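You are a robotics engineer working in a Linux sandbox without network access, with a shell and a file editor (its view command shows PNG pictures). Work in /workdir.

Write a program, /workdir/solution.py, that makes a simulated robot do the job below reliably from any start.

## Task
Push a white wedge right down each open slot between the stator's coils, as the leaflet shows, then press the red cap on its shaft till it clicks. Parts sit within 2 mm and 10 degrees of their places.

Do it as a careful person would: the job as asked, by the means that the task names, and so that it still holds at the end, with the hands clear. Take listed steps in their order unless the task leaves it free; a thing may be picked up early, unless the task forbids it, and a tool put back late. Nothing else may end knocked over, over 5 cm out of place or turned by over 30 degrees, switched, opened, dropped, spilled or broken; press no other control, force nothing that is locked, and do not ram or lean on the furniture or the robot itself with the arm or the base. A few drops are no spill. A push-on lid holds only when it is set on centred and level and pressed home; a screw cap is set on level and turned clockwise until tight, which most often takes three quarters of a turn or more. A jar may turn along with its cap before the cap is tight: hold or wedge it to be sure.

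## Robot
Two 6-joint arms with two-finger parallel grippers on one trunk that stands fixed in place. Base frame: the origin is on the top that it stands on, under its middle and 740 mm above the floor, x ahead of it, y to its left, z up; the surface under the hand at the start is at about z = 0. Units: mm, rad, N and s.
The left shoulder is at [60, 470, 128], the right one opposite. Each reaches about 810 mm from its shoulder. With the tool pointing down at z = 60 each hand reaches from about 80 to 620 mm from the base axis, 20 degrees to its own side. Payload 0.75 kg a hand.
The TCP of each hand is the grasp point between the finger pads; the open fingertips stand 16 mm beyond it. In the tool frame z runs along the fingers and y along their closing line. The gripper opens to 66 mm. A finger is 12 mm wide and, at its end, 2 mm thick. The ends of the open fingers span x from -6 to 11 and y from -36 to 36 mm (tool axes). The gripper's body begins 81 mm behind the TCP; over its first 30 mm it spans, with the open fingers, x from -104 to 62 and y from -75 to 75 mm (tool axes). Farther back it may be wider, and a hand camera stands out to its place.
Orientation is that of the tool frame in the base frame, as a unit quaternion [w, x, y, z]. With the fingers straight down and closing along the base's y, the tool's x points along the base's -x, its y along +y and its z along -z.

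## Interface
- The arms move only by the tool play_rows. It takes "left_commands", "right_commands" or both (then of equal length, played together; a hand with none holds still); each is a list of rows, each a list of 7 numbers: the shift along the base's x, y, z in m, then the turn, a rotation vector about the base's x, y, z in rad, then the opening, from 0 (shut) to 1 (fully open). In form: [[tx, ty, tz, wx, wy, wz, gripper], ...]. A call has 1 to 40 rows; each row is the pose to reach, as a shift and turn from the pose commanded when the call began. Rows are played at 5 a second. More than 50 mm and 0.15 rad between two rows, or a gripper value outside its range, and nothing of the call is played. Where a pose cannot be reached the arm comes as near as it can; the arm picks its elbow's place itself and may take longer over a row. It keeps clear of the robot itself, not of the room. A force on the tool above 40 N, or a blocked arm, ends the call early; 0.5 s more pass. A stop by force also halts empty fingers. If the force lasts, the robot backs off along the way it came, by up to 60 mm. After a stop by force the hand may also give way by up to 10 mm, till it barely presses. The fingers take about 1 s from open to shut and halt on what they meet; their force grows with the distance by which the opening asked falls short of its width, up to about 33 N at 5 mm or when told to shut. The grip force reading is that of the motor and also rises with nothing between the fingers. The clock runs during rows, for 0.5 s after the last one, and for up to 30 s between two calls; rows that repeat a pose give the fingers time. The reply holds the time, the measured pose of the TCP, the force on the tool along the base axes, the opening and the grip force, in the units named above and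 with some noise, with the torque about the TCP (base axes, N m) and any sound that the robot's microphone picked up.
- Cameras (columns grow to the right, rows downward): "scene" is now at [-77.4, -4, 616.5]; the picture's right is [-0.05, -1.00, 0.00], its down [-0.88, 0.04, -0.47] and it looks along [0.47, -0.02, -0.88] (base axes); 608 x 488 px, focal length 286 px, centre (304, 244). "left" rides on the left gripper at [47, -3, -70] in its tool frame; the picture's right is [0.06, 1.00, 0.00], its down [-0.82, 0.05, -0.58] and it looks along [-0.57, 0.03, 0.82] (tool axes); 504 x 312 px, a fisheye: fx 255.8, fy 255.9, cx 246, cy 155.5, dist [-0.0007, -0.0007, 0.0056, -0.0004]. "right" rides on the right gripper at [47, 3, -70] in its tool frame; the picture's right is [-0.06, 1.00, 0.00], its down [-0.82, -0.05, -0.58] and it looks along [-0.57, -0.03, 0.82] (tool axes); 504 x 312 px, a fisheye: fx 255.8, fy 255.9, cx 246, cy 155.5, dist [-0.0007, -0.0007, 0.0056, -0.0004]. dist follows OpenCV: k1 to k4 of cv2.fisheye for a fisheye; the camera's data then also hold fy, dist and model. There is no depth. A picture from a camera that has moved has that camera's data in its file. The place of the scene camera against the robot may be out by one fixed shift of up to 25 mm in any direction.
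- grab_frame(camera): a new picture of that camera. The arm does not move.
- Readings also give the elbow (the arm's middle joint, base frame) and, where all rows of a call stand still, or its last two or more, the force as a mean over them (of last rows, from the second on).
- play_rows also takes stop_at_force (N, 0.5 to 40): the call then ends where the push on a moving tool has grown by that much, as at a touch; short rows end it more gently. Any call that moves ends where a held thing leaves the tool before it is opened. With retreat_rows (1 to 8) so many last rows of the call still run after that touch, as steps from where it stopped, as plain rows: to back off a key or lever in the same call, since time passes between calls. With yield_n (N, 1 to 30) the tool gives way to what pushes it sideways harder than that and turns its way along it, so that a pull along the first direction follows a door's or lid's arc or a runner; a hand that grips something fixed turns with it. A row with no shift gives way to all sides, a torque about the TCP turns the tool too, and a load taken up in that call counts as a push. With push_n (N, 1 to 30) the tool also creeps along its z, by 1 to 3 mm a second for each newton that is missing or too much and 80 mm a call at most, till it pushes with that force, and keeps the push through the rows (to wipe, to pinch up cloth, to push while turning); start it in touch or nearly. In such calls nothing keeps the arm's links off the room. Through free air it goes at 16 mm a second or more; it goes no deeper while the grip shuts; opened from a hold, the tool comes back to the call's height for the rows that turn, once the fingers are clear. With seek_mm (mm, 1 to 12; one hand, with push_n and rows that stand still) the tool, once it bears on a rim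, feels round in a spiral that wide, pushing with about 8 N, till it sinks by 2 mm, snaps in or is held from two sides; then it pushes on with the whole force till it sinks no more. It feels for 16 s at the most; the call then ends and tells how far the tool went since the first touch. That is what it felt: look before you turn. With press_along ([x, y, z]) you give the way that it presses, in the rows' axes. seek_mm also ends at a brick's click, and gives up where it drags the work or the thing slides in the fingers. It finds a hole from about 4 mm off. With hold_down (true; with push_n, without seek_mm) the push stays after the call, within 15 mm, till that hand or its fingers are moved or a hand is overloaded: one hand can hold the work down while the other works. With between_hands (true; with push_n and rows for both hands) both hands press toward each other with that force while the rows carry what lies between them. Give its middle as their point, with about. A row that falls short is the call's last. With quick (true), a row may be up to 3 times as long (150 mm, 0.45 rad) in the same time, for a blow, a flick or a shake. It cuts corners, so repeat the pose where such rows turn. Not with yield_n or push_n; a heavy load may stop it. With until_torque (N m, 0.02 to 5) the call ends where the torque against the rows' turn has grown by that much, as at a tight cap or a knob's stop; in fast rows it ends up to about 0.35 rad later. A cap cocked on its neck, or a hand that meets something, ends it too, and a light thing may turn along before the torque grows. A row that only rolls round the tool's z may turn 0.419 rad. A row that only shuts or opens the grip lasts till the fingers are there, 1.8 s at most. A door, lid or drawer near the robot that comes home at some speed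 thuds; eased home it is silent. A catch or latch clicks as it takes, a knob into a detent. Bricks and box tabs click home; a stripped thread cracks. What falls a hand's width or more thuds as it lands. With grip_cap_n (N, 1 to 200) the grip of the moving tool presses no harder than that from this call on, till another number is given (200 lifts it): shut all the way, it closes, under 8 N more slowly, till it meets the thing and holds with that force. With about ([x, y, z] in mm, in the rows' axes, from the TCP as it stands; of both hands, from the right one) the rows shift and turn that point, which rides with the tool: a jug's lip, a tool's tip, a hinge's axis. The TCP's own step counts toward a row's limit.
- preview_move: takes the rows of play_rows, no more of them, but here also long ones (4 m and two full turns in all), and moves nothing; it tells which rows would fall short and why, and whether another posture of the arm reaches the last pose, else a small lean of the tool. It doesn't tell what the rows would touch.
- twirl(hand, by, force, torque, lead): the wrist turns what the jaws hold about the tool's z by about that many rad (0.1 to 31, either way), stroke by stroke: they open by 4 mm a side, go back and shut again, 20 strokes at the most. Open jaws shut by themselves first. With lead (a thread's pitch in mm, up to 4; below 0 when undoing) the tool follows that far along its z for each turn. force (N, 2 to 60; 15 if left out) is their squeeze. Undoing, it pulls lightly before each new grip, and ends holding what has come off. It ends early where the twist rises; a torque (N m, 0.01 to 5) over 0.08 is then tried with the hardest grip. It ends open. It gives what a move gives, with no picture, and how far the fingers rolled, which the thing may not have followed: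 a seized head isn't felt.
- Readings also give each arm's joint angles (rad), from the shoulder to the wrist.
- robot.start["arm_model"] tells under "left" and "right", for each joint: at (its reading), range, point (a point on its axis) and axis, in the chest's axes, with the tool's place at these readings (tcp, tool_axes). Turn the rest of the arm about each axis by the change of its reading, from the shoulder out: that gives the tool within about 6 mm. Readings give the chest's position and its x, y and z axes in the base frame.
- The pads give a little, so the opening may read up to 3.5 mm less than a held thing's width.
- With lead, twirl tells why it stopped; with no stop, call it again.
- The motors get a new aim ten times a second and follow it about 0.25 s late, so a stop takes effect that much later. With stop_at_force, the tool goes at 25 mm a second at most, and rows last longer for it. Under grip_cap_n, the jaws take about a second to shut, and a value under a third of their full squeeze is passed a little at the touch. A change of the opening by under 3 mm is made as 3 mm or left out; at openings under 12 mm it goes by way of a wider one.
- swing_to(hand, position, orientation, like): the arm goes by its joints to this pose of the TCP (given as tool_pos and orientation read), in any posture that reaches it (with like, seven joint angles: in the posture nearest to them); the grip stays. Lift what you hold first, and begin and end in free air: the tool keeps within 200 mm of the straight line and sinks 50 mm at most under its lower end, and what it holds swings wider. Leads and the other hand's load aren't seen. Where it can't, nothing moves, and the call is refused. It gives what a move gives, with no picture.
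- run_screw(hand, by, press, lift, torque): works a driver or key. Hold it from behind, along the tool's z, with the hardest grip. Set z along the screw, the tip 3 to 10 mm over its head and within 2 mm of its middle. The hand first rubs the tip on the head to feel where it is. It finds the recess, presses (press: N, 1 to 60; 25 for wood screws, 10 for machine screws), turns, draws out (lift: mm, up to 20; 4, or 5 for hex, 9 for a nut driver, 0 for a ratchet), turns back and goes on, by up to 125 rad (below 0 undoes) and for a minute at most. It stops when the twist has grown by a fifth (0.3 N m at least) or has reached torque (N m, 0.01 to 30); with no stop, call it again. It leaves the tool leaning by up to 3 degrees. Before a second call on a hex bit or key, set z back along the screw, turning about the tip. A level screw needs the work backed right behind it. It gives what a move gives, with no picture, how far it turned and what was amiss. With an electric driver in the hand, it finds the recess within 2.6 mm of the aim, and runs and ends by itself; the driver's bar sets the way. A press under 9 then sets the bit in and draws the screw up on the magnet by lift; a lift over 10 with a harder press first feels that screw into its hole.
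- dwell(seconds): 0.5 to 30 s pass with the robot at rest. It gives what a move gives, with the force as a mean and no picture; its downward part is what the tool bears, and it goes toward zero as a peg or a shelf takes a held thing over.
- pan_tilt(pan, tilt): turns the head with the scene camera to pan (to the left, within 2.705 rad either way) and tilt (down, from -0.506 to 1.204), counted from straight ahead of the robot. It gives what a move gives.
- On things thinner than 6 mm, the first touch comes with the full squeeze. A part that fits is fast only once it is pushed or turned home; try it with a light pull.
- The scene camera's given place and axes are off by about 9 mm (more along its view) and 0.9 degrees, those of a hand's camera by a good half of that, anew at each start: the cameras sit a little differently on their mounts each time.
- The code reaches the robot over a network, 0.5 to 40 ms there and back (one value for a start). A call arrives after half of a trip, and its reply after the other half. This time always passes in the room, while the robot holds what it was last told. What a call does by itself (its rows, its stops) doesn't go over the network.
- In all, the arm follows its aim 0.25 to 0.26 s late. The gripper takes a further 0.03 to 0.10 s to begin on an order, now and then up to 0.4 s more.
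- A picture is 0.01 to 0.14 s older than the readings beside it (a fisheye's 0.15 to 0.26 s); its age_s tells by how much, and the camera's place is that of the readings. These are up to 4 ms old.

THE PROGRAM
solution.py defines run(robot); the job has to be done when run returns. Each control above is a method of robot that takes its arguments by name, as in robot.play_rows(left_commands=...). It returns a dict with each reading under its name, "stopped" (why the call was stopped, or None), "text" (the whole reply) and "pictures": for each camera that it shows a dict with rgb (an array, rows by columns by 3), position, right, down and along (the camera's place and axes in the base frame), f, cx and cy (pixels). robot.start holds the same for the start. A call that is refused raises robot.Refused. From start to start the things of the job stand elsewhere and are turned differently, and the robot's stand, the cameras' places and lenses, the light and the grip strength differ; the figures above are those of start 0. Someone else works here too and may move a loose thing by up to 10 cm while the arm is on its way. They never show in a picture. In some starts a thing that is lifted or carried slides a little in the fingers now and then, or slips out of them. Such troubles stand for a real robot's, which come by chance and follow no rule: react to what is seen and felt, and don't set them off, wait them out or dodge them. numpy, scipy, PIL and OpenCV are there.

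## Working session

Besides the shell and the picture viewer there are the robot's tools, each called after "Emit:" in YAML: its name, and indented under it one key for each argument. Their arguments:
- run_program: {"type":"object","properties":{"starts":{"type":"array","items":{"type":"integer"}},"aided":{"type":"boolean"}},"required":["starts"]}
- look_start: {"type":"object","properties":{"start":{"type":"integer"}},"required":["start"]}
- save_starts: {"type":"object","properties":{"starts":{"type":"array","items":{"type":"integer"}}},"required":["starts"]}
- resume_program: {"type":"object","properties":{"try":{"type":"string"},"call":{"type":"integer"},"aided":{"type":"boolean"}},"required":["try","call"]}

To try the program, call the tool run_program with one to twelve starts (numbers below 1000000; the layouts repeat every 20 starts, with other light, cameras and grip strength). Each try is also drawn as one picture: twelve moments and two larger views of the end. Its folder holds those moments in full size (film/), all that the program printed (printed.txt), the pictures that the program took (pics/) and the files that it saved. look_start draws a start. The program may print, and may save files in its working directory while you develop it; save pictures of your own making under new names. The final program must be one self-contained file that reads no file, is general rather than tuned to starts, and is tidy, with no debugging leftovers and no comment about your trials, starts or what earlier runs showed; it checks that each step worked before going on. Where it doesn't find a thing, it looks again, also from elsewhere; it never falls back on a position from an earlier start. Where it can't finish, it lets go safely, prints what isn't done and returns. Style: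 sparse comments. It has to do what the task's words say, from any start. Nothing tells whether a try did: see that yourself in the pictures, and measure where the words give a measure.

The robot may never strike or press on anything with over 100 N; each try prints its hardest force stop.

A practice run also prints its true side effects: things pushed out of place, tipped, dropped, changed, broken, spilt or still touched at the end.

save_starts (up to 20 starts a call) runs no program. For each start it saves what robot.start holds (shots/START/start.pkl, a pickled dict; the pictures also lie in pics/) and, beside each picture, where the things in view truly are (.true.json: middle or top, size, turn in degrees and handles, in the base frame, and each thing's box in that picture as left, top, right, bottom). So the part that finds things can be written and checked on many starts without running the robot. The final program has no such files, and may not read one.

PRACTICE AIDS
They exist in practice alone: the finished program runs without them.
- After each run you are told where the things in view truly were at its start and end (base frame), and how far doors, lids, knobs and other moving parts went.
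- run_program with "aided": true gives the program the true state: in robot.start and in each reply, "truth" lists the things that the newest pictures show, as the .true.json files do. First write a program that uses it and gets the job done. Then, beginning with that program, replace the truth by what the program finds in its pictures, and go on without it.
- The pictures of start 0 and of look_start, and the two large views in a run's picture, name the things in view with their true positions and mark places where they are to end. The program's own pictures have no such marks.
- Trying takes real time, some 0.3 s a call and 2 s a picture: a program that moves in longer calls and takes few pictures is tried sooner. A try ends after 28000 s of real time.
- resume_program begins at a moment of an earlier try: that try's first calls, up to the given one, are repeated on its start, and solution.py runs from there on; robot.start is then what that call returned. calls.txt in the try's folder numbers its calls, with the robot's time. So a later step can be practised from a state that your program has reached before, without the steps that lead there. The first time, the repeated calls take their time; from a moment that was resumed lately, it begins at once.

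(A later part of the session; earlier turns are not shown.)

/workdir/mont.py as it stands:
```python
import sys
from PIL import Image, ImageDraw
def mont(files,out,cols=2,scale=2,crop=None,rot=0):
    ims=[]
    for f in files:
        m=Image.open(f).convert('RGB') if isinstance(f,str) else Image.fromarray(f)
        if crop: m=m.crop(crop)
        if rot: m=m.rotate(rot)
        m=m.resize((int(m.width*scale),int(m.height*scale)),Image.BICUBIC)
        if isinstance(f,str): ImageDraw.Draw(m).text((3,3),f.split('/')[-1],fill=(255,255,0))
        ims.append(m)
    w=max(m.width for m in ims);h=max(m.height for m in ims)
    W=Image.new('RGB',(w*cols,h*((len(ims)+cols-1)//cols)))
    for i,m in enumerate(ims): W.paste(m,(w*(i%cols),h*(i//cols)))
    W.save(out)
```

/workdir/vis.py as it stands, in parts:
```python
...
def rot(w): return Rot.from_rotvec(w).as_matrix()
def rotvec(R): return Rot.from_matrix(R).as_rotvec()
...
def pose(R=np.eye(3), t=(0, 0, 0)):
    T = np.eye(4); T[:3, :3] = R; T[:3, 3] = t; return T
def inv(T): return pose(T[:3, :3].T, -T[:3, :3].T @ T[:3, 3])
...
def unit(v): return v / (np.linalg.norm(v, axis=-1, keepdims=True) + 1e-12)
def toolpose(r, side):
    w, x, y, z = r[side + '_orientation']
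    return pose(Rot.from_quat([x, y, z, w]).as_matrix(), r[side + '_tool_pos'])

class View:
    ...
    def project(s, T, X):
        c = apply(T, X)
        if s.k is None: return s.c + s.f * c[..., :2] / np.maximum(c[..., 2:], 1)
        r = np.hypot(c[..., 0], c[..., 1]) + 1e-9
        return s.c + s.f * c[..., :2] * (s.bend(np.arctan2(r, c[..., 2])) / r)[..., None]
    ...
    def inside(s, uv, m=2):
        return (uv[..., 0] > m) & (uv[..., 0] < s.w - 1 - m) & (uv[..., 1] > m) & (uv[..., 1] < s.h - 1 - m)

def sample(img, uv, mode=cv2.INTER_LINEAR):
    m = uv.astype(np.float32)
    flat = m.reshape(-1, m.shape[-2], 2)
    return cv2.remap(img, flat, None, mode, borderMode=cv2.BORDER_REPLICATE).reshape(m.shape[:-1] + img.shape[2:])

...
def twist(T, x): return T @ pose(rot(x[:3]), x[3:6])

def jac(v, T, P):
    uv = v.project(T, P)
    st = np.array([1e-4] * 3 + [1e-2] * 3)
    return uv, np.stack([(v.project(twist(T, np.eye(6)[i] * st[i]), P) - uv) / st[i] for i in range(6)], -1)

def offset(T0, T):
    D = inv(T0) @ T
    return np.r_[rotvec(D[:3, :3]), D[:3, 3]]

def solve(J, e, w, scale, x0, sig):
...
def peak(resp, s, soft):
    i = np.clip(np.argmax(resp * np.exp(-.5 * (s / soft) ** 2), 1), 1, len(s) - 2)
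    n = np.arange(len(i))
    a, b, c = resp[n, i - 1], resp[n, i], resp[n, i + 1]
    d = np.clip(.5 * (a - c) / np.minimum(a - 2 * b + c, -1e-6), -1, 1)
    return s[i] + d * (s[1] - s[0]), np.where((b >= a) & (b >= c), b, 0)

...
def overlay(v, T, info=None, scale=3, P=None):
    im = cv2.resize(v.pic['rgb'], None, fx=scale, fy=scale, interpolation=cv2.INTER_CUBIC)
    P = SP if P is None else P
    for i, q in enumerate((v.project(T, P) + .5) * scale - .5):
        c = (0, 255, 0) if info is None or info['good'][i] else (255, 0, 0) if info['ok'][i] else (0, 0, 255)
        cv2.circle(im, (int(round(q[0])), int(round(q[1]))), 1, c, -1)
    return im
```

View /workdir/pics/a.png

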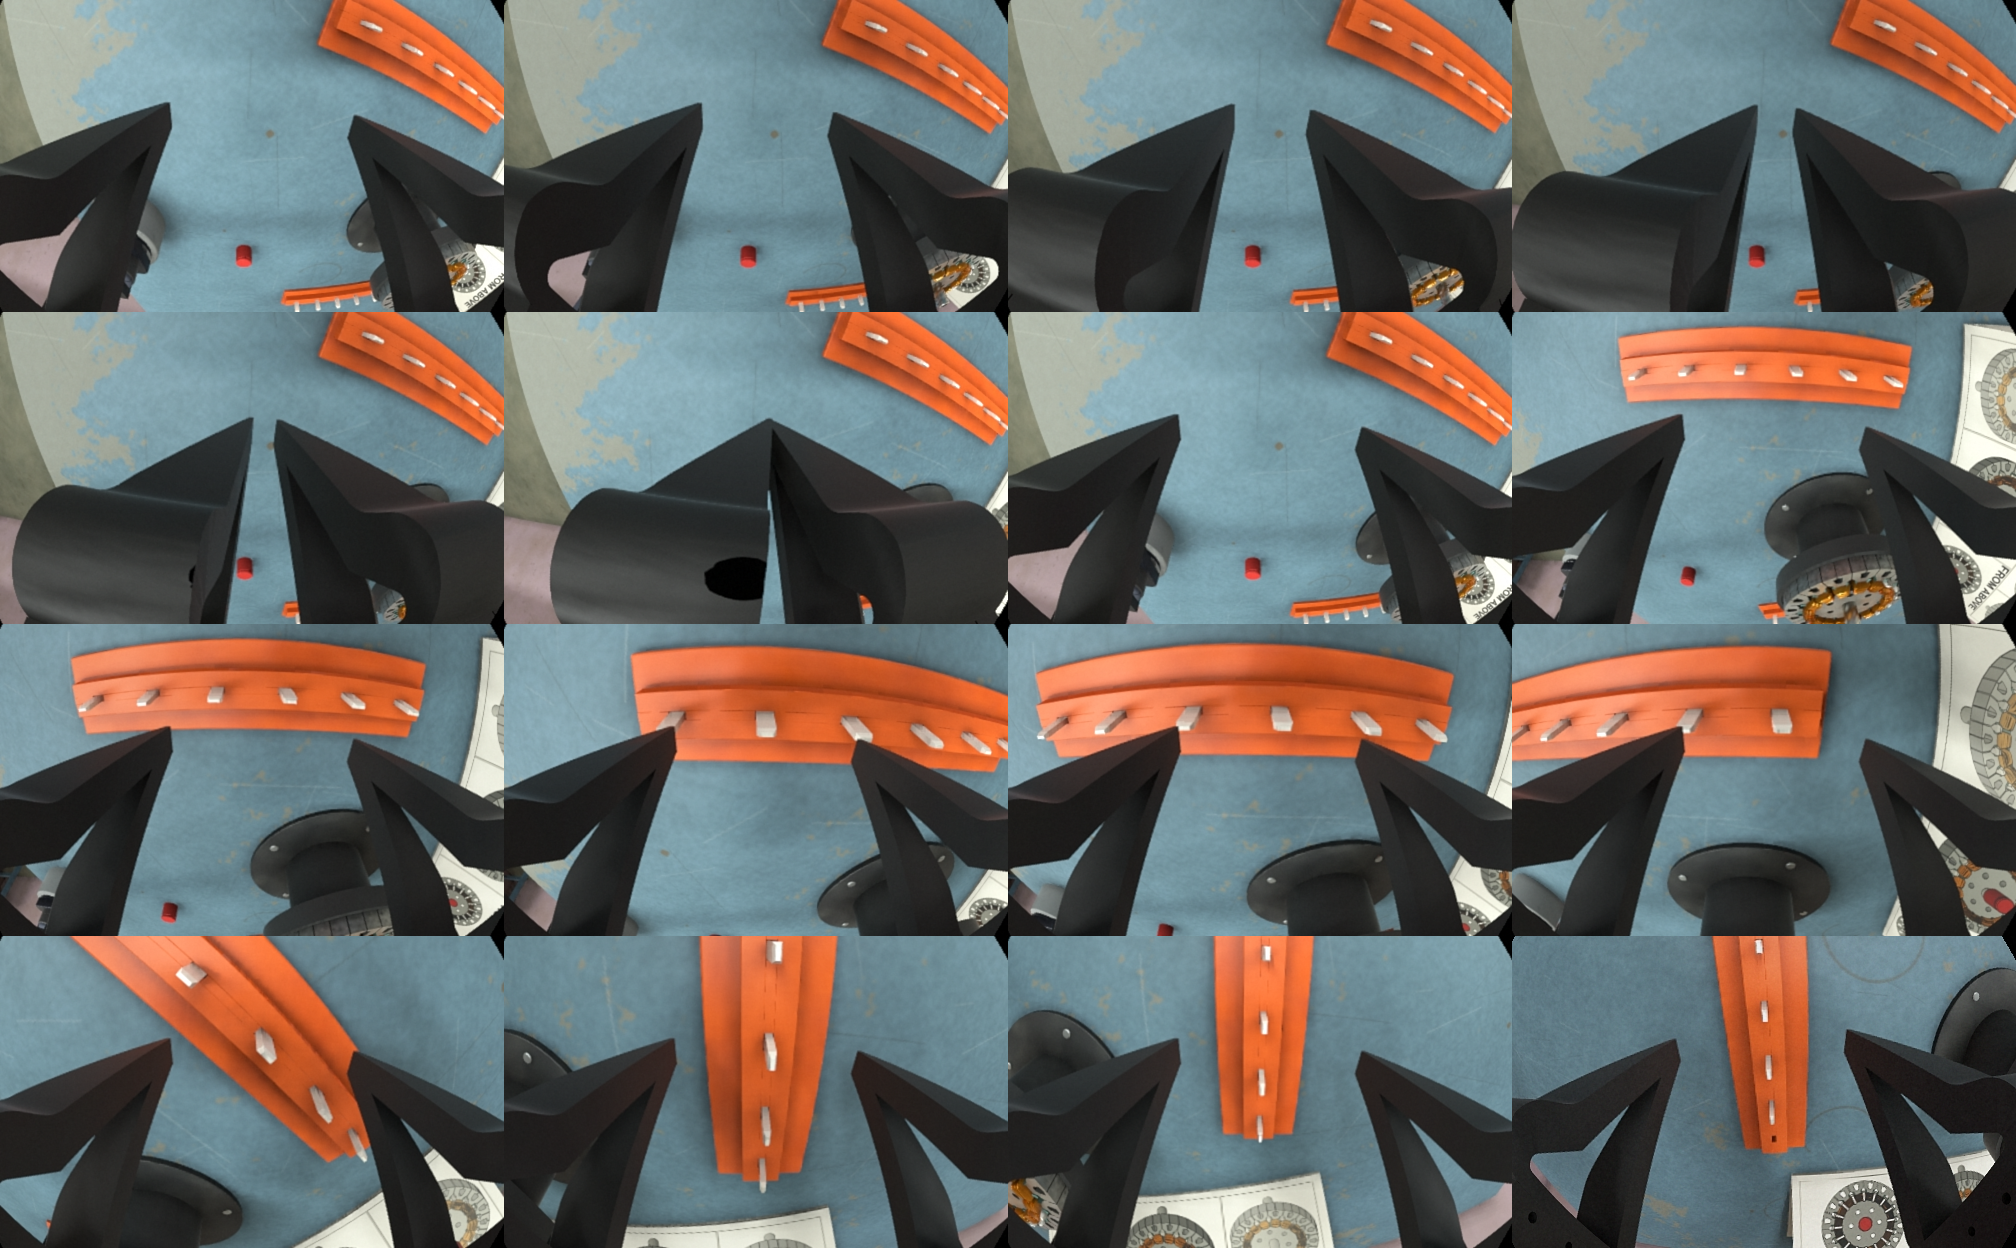

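View /workdir/pics/b.png

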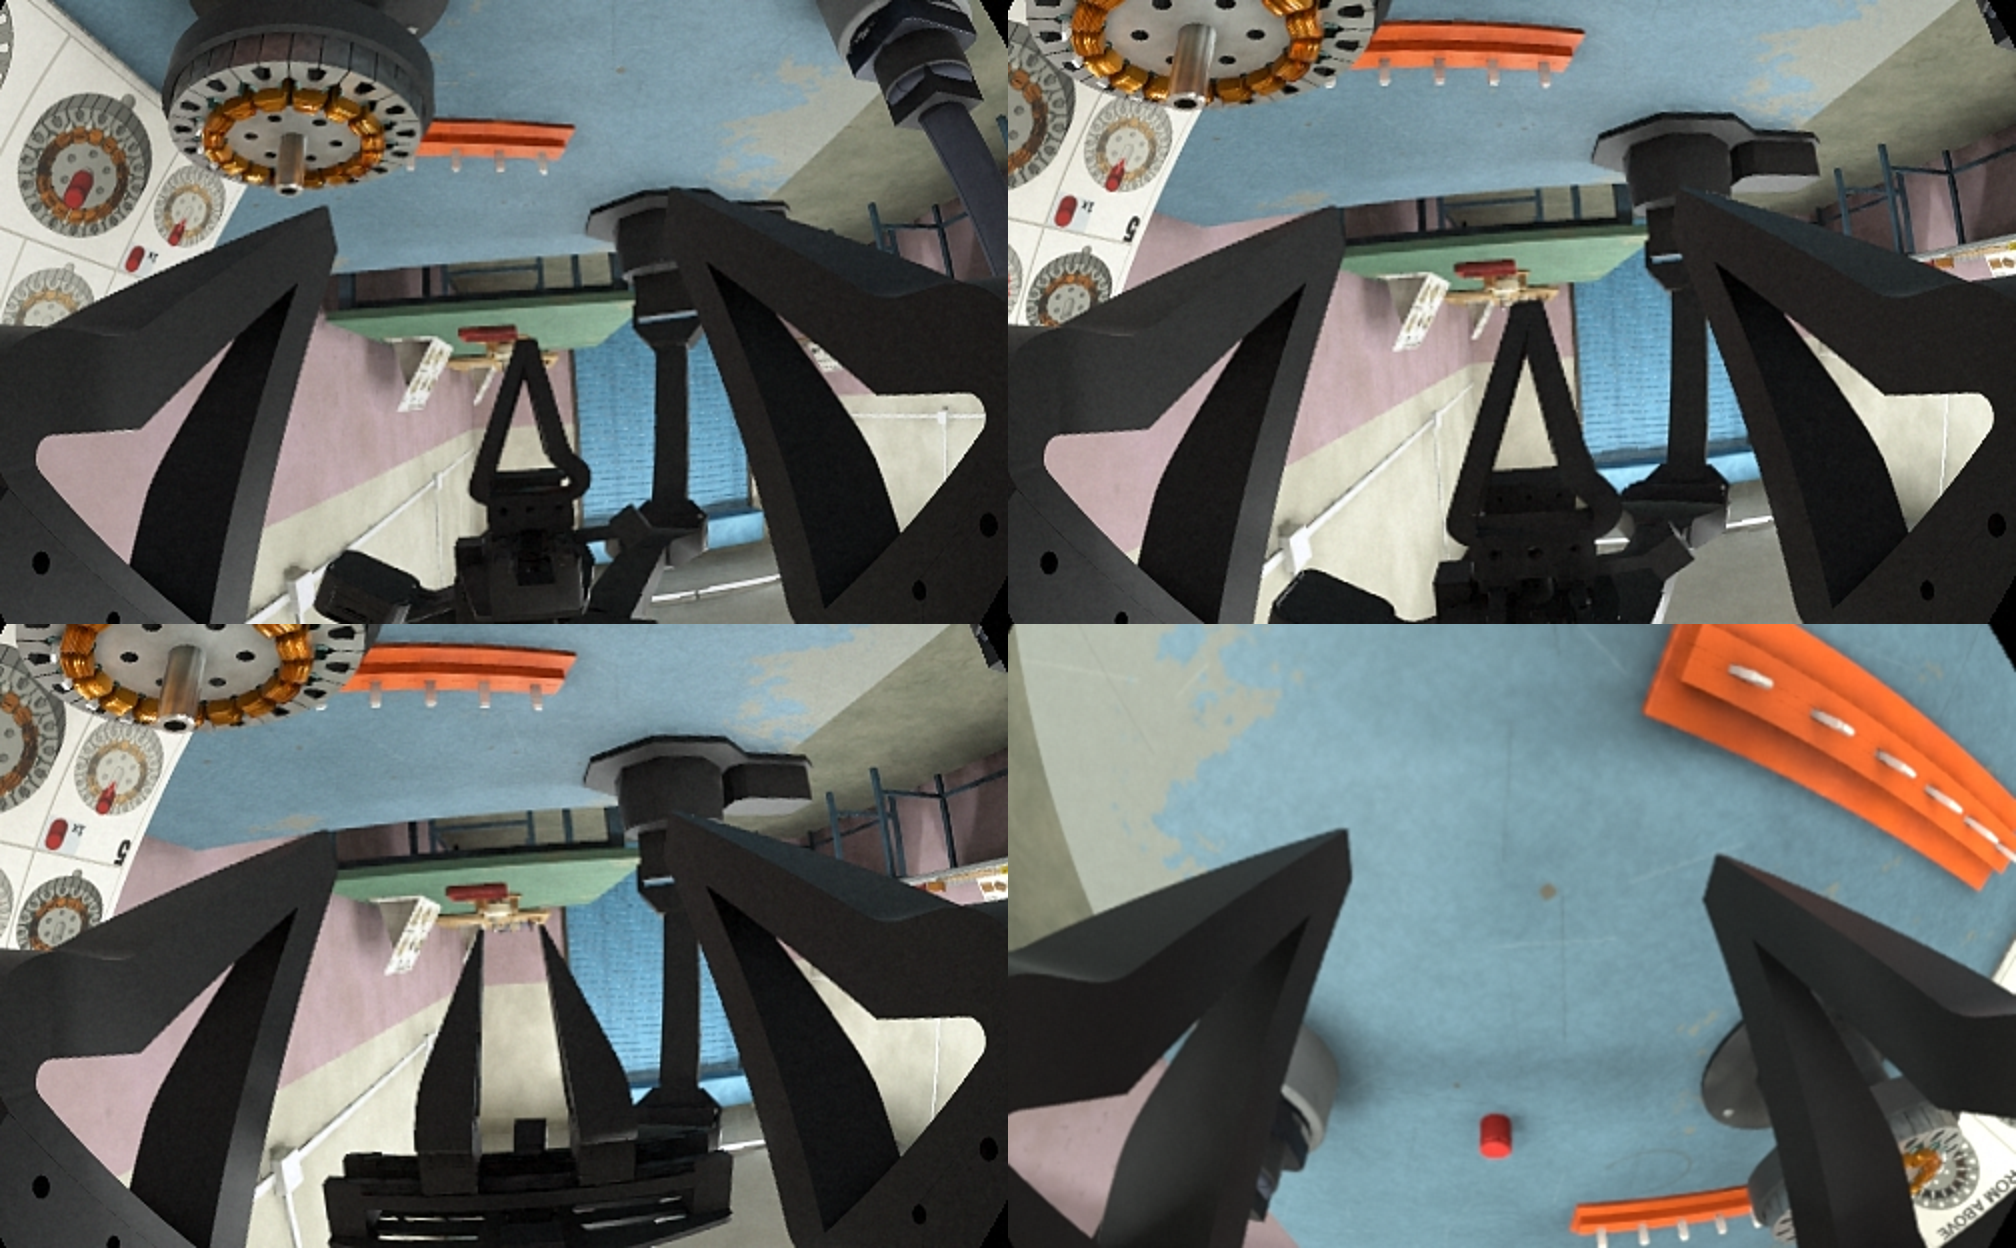

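```bash
cd /workdir && cat > a5.py <<'E'
from kin import *
np.set_printoptions(precision=2,suppress=True,linewidth=200)
HE={}
for st in (0,1,5):
    start,LOG=pickle.load(open(f'runs/004_start{st}/log2.pkl','rb'))
    E=[e for e in LOG if 'T' in e and e['tag'] in('rot','a','s2')]
    M=np.mean([inv(toolpose(e['r'],'left'))@View(e['pic']).told for e in E],0); M[:3,:3]=Rot.from_matrix(M[:3,:3]).as_matrix()
    told=[View(e['pic']).told for e in E]
    def f(x):
        Mt=pose(rot(x[:3])@M[:3,:3],M[:3,3]+x[3:6]); S=pose(rot(x[6:9]),[260,0,110]+x[9:12]); r=[]
        for e,c in zip(E,told):
            T=e['T'].copy(); T[:3,3]*=1+x[12]
            d=offset(c@inv(M),S@inv(T)@inv(Mt)); r+=[d[:3]/.001,d[3:]/.25]
        return np.concatenate(r+[x[:3]/.01,x[3:6]/4])
    s=least_squares(f,np.zeros(13),loss='soft_l1'); x=s.x
    print(st,'mount rot',np.degrees(x[:3]),'t',x[3:6],'S',np.degrees(x[6:9]),x[9:12],'scale',x[12]*100,np.std(s.fun))
np.set_printoptions(precision=4); print(M)
E
python3 a5.py
cat > a6.py <<'E'
from kin import *
from mont import mont
np.set_printoptions(precision=2,suppress=True,linewidth=200)
cams=[]
for st in (0,3,8):
    start,LOG=pickle.load(open(f'runs/006_start{st}/log.pkl','rb'))
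    for side in ('left','right'):
        E=[e for e in LOG if 'pic' in e and e['side']==side]
        M=np.mean([inv(toolpose(e['r'],side))@View(e['pic']).told for e in E],0); M[:3,:3]=Rot.from_matrix(M[:3,:3]).as_matrix()
        cams.append((st,side,M,[(View(e['pic']),e['r'][side+'_finger_gap']) for e in E if e['tag']=='g' and e['r'][side+'_finger_gap']>5]))
        print(st,side,[g for _,g in cams[-1][3]])
def segs(m):
    xa,xb,th,f1,f2,n1,n2,y0=m
    A=np.array([xa,y0,16]);B=np.array([xb,y0,16]);A2=A+[0,th,0]
    return [(A,B,np.linspace(.15,.85,8)),(B,B+[f1,f2,-40],np.linspace(.05,1,16)),(A2+[n1,n2,-30],A2,np.linspace(0,.95,16))]
def pts(m,gap):
    P=[];D=[]
    for sg in (1,-1):
        for i,(a,b,t) in enumerate(segs(m)):
            if i==0 and gap<25: continue
            P.append((a+t[:,None]*(b-a)+[0,gap/2,0])*[1,sg,1]); D.append(np.tile(unit(b-a)*[1,sg,1]*sg,(len(t),1)))
    return np.concatenate(P),np.concatenate(D)
def camT(M,x): return inv(pose(rot(x[:3])@M[:3,:3],M[:3,3]+x[3:6]))
def normals(v,T,P,D):
    uv=v.project(T,P); t=v.project(T,P+.1*D)-uv; return uv,unit(t[:,::-1]*[-1,1])
m=np.array([8,-2.5,2,-14,1,11,9,0.])
X=np.zeros((len(cams),6))
for i,(st,side,M,V) in enumerate(cams):
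    v,g=V[0]; P,D=pts(m,g); lg=np.log(cv2.GaussianBlur(v.grey,(0,0),1.5)+10); best=(-9,)
    for x in np.mgrid[-12:13:1.,-12:13:1.,-12:13:2.].reshape(3,-1).T:
        uv,n=normals(v,camT(M,np.r_[0,0,0,x]),P,D)
        sc=np.minimum(sample(lg,(uv+2*n)[None])-sample(lg,(uv-2*n)[None]),.7).mean()
        if sc>best[0]: best=(sc,x)
    X[i,3:]=best[1]; print(best)
for L in (10,6,3,2):
    obs=[]
    for i,(st,side,M,V) in enumerate(cams):
        for v,g in V:
            uv,n=normals(v,camT(M,X[i]),*pts(m,g)); s=np.arange(-L-3,L+3.01,.5)
            prof=sample(v.grey,uv[:,None]+s[:,None]*n[:,None],cv2.INTER_CUBIC)
            e,k=peak(ndi.gaussian_filter1d(prof,1.2,1,order=1)[:,6:-6]*2/(prof.max(1,keepdims=True)+25),s[6:-6],L)
            obs.append((i,v,g,uv+e[:,None]*n,n,(k>.08)&v.inside(uv,5)))
    def f(z):
        m=z[:8];X=z[8:].reshape(-1,6)
        return np.concatenate([np.sum((v.project(camT(cams[i][2],X[i]),pts(m,g)[0])-uv)*n,1)*ok/.2 for i,v,g,uv,n,ok in obs]+[(X/[.006,.006,.006,3,3,3]).ravel()])
    s=least_squares(f,np.r_[m,X.ravel()],loss='soft_l1'); m=s.x[:8];X=s.x[8:].reshape(-1,6)
    print(m,np.median(abs(s.fun))*.2)
print(np.c_[np.degrees(X[:,:3]),X[:,3:]])
mont([overlay(v,camT(cams[i][2],X[i]),None,2,pts(m,g)[0]) for i in (0,3,5) for v,g in (cams[i][3][0],cams[i][3][4])],'pics/a.png',scale=1)
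E
python3 a6.py
```

```text
0 mount rot [ 0.03 -0.03 -1.3 ] t [-5.11 -0.54  3.14] S [0.72 1.51 0.92] [1.82 5.78 3.53] scale -2.159943870048619 1.5898257564037275
1 mount rot [-0.05  0.49  2.  ] t [ 9.8  -7.01  4.02] S [ 2.58 -0.81  1.21] [ 6.2   8.41 -7.94] scale 1.3440709884859245 2.3121357722838347
5 mount rot [ 0.18 -0.07 -0.95] t [ 0.87 -3.55 -3.17] S [-0.37  1.41  0.25] [-0.56  2.45  4.02] scale -2.9109865957688 1.5875516672963663
[[  0.0616  -0.8174  -0.5728  47.8824]
 [  0.9981   0.0509   0.0346  -2.867 ]
 [  0.0009  -0.5739   0.819  -70.3023]
 [  0.       0.       0.       1.    ]]
0 left [66.0, 46.0, 25.9, 13.0, 7.9, 66.0]
0 right [66.0, 46.0, 25.9, 13.0, 7.9, 66.0]
3 left [66.0, 46.0, 26.0, 13.0, 8.0, 65.5]
3 right [66.0, 46.0, 26.0, 13.0, 8.0, 66.0]
8 left [66.0, 45.9, 26.1, 12.9, 8.1, 66.0]
8 right [66.0, 45.9, 26.1, 12.9, 8.1, 66.0]
(np.float32(0.24808602), array([-4.,  3., 10.]))
(np.float32(0.27316225), array([-3., -3.,  6.]))
(np.float32(0.30944124), array([-4., -6.,  8.]))
(np.float32(0.33393043), array([-3., -3.,  0.]))
(np.float32(0.27976838), array([-4.,  1., -2.]))
(np.float32(0.30536255), array([-2., -2., -2.]))
[ 12.7    3.26   1.9  -15.74   4.06   5.28  18.02   0.07] 0.1289768902750371
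[ 11.19   1.27   1.59 -14.71   4.12   6.29  11.75  -0.06] 0.09943722056266183
[ 11.2    1.3    1.76 -14.66   4.09   6.02  13.2   -0.05] 0.09179960086360395
[ 11.22   1.35   1.88 -14.69   4.1    5.99  13.25  -0.05] 0.08257561562756031
[[-0.06 -0.01  0.3  -1.95  1.47  5.73]
 [ 0.37 -0.08  0.01 -0.13 -2.27  3.95]
 [ 0.07  0.04 -0.19 -1.35 -5.83  6.58]
 [-0.02 -0.26  0.03  0.27 -2.71 -2.76]
 [-0.04 -0.68  0.19  2.73  0.95 -1.59]
 [ 0.09  0.04  0.01  0.73 -1.98 -3.89]]
```

View /workdir/pics/a.png

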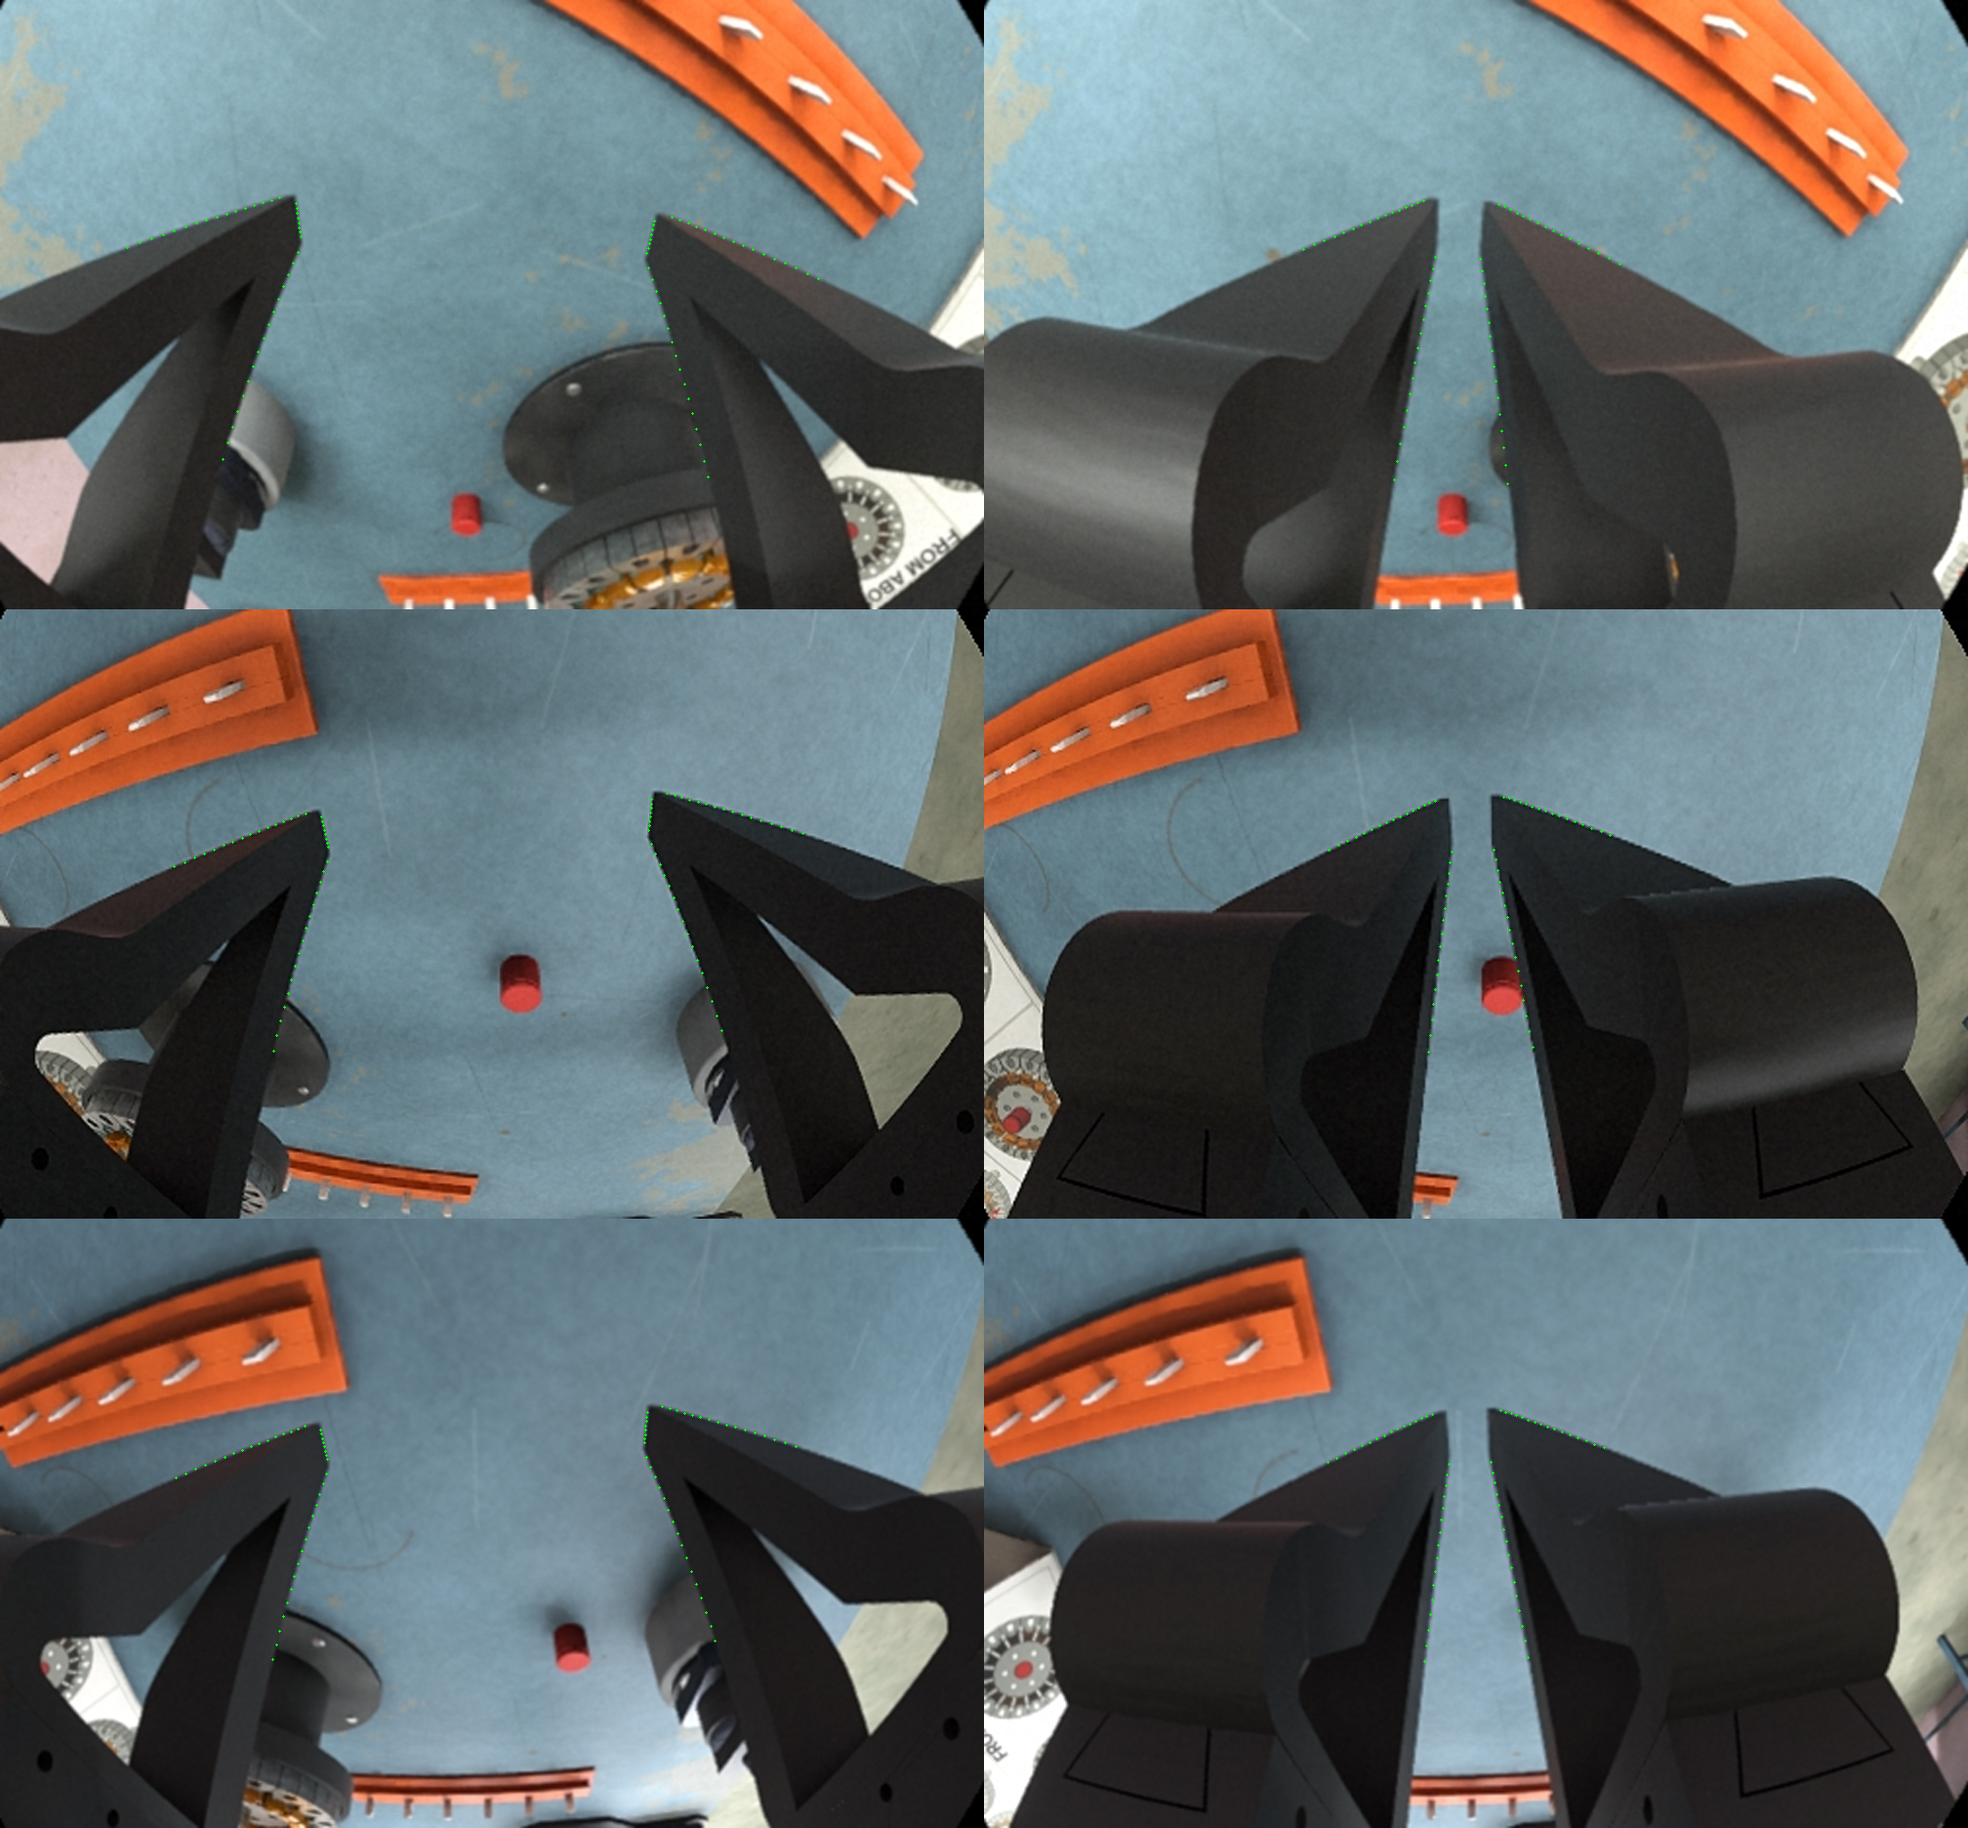

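```bash
cd /workdir && cat > fing.py <<'E'
from vis import *
TIP_Z = 16.0
TIP_NEAR, TIP_FAR = 11.22, 1.35
def finger_edges(gap):
    a, b = np.array([TIP_NEAR, -.05, TIP_Z]), np.array([TIP_FAR, -.05, TIP_Z])
    c = a + [0, 1.88, 0]
    edges = [(b, b + [-14.69, 4.1, -40], np.linspace(.05, 1, 16)), (c + [5.99, 13.25, -30], c, np.linspace(0, .95, 16))]
    if gap > 25: edges.append((a, b, np.linspace(.15, .85, 8)))
    P, D = [], []
    for sg in (1, -1):
        for a, b, t in edges:
            P.append((a + t[:, None] * (b - a) + [0, gap / 2, 0]) * [1, sg, 1])
            D.append(np.tile(unit(b - a) * [sg, 1, sg], (len(t), 1)))
    return np.concatenate(P), np.concatenate(D)
def normals(v, T, P, D):
    uv = v.project(T, P)
    return uv, unit((v.project(T, P + .1 * D) - uv)[..., ::-1] * [-1, 1])
def find_edges(img, uv, n, L, floor=25):
    s = np.arange(-L - 3, L + 3.01, .5)
    prof = sample(img, uv[:, None] + s[:, None] * n[:, None], cv2.INTER_CUBIC)
    slope = ndi.gaussian_filter1d(prof, 1.2, 1, order=1)[:, 6:-6] * 2
    return peak(slope / (prof.max(1, keepdims=True) + floor), s[6:-6], L)
def calibrate_mount(views, told):
    v, gap = views[0]
    P, D = finger_edges(gap)
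    img = np.log(cv2.GaussianBlur(v.grey, (0, 0), 1.5) + 10)
    T0 = inv(told); best = (-9, None)
    for z in np.arange(-14, 15, 2.):
        shifts = np.stack([*np.meshgrid(*[np.arange(-14, 15.)] * 2), np.full((29, 29), z)], -1).reshape(-1, 1, 3)
        uv, n = normals(v, T0, P + shifts, D)
        score = np.minimum(sample(img, uv + 2 * n) - sample(img, uv - 2 * n), .5).mean(1)
        best = max(best, (score.max(), tuple(shifts[np.argmax(score), 0])))
    T = T0 @ pose(t=best[1])
    for L in (5, 3, 2, 2):
        A, E, W = [], [], []
        for v, gap in views:
            P, D = finger_edges(gap)
            uv, n = normals(v, T, P, D)
            e, k = find_edges(v.grey, uv, n, L)
            A.append(np.c_[np.einsum('ni,nij->nj', n, jac(v, T, P)[1]), np.ones(len(P))]); E.append(e); W.append(np.clip((k - .03) / .08, 0, 1) * v.inside(uv, 5))
        w = np.concatenate(W)
        x, r, _ = solve(np.concatenate(A), np.concatenate(E), w, max(.4, L / 4), np.r_[offset(T0, T), 0], np.array([.006] * 3 + [5] * 3 + [.15]))
        T = twist(T, x)
    return inv(T), np.mean((w > .2) & (abs(r) < .5))
def finger_mask(v, mount, gap, grow=3):
    free = np.ones((v.h, v.w), np.uint8)
    rim = np.array([(TIP_FAR - 22, 6.1, -44), (TIP_FAR, 0, 16), (TIP_NEAR, 0, 16), (TIP_NEAR, 1.9, 16), (TIP_NEAR + 9, 21.8, -29), (TIP_NEAR + 21, 24, -45), (TIP_NEAR + 21, 70, -45), (TIP_FAR - 22, 120, -60)])
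    rim = np.concatenate([np.linspace(a, b, 8) for a, b in zip(rim, np.roll(rim, -1, 0))])
    for sg in (1, -1):
        cv2.fillPoly(free, [np.rint(v.project(inv(mount), (rim + [0, gap / 2, 0]) * [1, sg, 1])).astype(np.int32)], 0)
    if grow: free = cv2.erode(free, np.ones((2 * grow + 1,) * 2, np.uint8))
    return free.astype(np.float32)
E
cat > a7.py <<'E'
from fing import *
from mont import mont
np.set_printoptions(precision=2,suppress=True,linewidth=200)
X=[];ims=[]
for st in range(20):
    d=pickle.load(open(f'shots/{st}/start.pkl','rb'))
    for side in ('left','right'):
        v=View(d['pictures'][side]); M=inv(toolpose(d,side))@v.told
        m,fr=calibrate_mount([(v,66)],M)
        X.append(np.r_[np.degrees(rotvec(m[:3,:3]@M[:3,:3].T)),m[:3,3]-M[:3,3],fr])
X=np.array(X);print(X.reshape(20,-1));print(X.mean(0),X.std(0))
for st in (0,3,8):
    start,LOG=pickle.load(open(f'runs/006_start{st}/log.pkl','rb'))
    for side in ('left','right'):
        E=[e for e in LOG if 'pic' in e and e['side']==side and e['tag']=='g']
        V=[(View(e['pic']),e['r'][side+'_finger_gap']) for e in E]
        M=inv(toolpose(start,side))@View(start['pictures'][side]).told
        m,fr=calibrate_mount(V[:5:2],M); print(st,side,np.degrees(rotvec(m[:3,:3]@M[:3,:3].T)),m[:3,3]-M[:3,3],fr)
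        for v,g in (V[0],V[4]): ims.append((v.rgb*.7+70*(1-finger_mask(v,m,g))[...,None]*[1,0,0]).astype('uint8'))
mont(ims,'pics/a.png',cols=4,scale=1)
E
python3 a7.py
```

```text
[[ -0.28   0.01   0.15  -1.99   1.03   5.42   0.9    0.29  -0.02  -0.08  -0.15  -2.36   3.99   0.86]
 [ -0.2    0.45  -0.53   8.52  -7.82   0.31   0.94  -0.44   0.44   0.32   6.37   0.9   -8.89   0.84]
 [ -0.13   0.22   0.1   -0.     0.51   2.78   0.93  -0.1    0.58  -0.03  -4.09  -0.57   3.38   0.9 ]
 [ -0.07   0.09  -0.38  -1.82  -6.03   6.73   0.9    0.04  -0.27   0.01   0.2   -2.62  -2.74   0.9 ]
 [ -0.08   0.3    0.17   1.23   1.26   0.5    0.91  -0.05  -0.08  -0.14   2.06  -3.09  -4.4    0.86]
 [ -0.02  -0.17  -0.26   4.78  -3.05  -3.76   0.86   0.14  -0.24  -0.15   7.44  -2.02   0.01   0.96]
 [  0.15  -0.3   -0.1    1.64   1.11   5.93   0.9    0.21   0.16  -0.21  10.32   1.82   2.35   0.91]
 [  0.54  -0.37  -0.68   0.79   1.54   0.03   0.82   0.34  -0.67  -0.24  10.06   4.23 -11.47   0.85]
 [ -0.01  -0.56   0.15   2.73   1.03  -1.58   0.86   0.03  -0.02   0.     0.77  -2.    -3.94   0.78]
 [ -0.06   0.34  -0.01   4.02  -2.09  -2.82   0.95   0.91  -0.17   0.42  10.11  -1.51  -7.63   0.93]
 [  0.35   0.33  -0.39  -3.67  -2.4    7.85   0.89  -0.18  -0.02   0.21   3.47  -2.84   7.06   0.91]
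 [ -0.2    0.03  -0.31   6.41  -3.49   0.47   0.89   0.08   0.23   0.22  -2.3    1.54  -0.53   0.76]
 [  0.02  -0.15  -0.22   1.6    1.94  -2.2    0.86   0.13  -0.37   0.08   9.51   0.63  -3.89   0.85]
 [ -0.68   0.12  -0.14  -5.35   7.08   4.59   0.94  -0.1    0.41  -0.27   7.51  -1.39  -4.37   0.82]
 [  0.34   0.05  -0.26   6.8    3.46   1.17   0.86   0.28   0.6    0.41  -0.44  -5.41   4.86   0.8 ]
 [ -0.11  -0.38  -0.18  -0.7   -4.44   2.56   0.96   0.24  -0.06   0.37  -1.64  -1.16  -6.37   0.96]
 [ -0.4   -0.07  -0.19   5.81   4.62  -5.21   0.93  -0.05  -0.43  -0.33  -3.98   0.34  -7.09   0.81]
 [ -0.29   0.49   0.75   6.57  -0.21  -7.69   0.89  -0.76   0.25   0.33  -4.16  -6.91  -0.93   0.82]
 [ -0.06  -0.1   -0.6    8.85   0.51  -4.81   0.94   0.18  -0.18   0.05   0.56   3.19  -6.2    0.94]
 [ -0.46  -0.11  -0.22   0.77  -2.4   -5.13   0.88  -0.06  -0.16   0.13   7.74  -0.11  -2.44   0.81]]
[-0.01  0.01 -0.05  2.66 -0.68 -1.1   0.88] [0.31 0.31 0.3  4.54 3.11 4.78 0.05]
0 left [-0.05  0.06  0.31] [-2.03  1.56  5.37] 0.8660714285714286
0 right [ 0.38 -0.09  0.01] [-0.05 -2.12  3.84] 0.75
3 left [ 0.15  0.06 -0.25] [-1.71 -5.58  6.59] 0.9107142857142857
3 right [-0.08 -0.28 -0.01] [ 0.23 -2.79 -2.68] 0.9107142857142857
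8 left [ 0.01 -0.64  0.17] [ 2.81  1.11 -1.21] 0.8839285714285714
8 right [-0.02  0.06 -0.02] [ 0.73 -2.13 -3.96] 0.875
```

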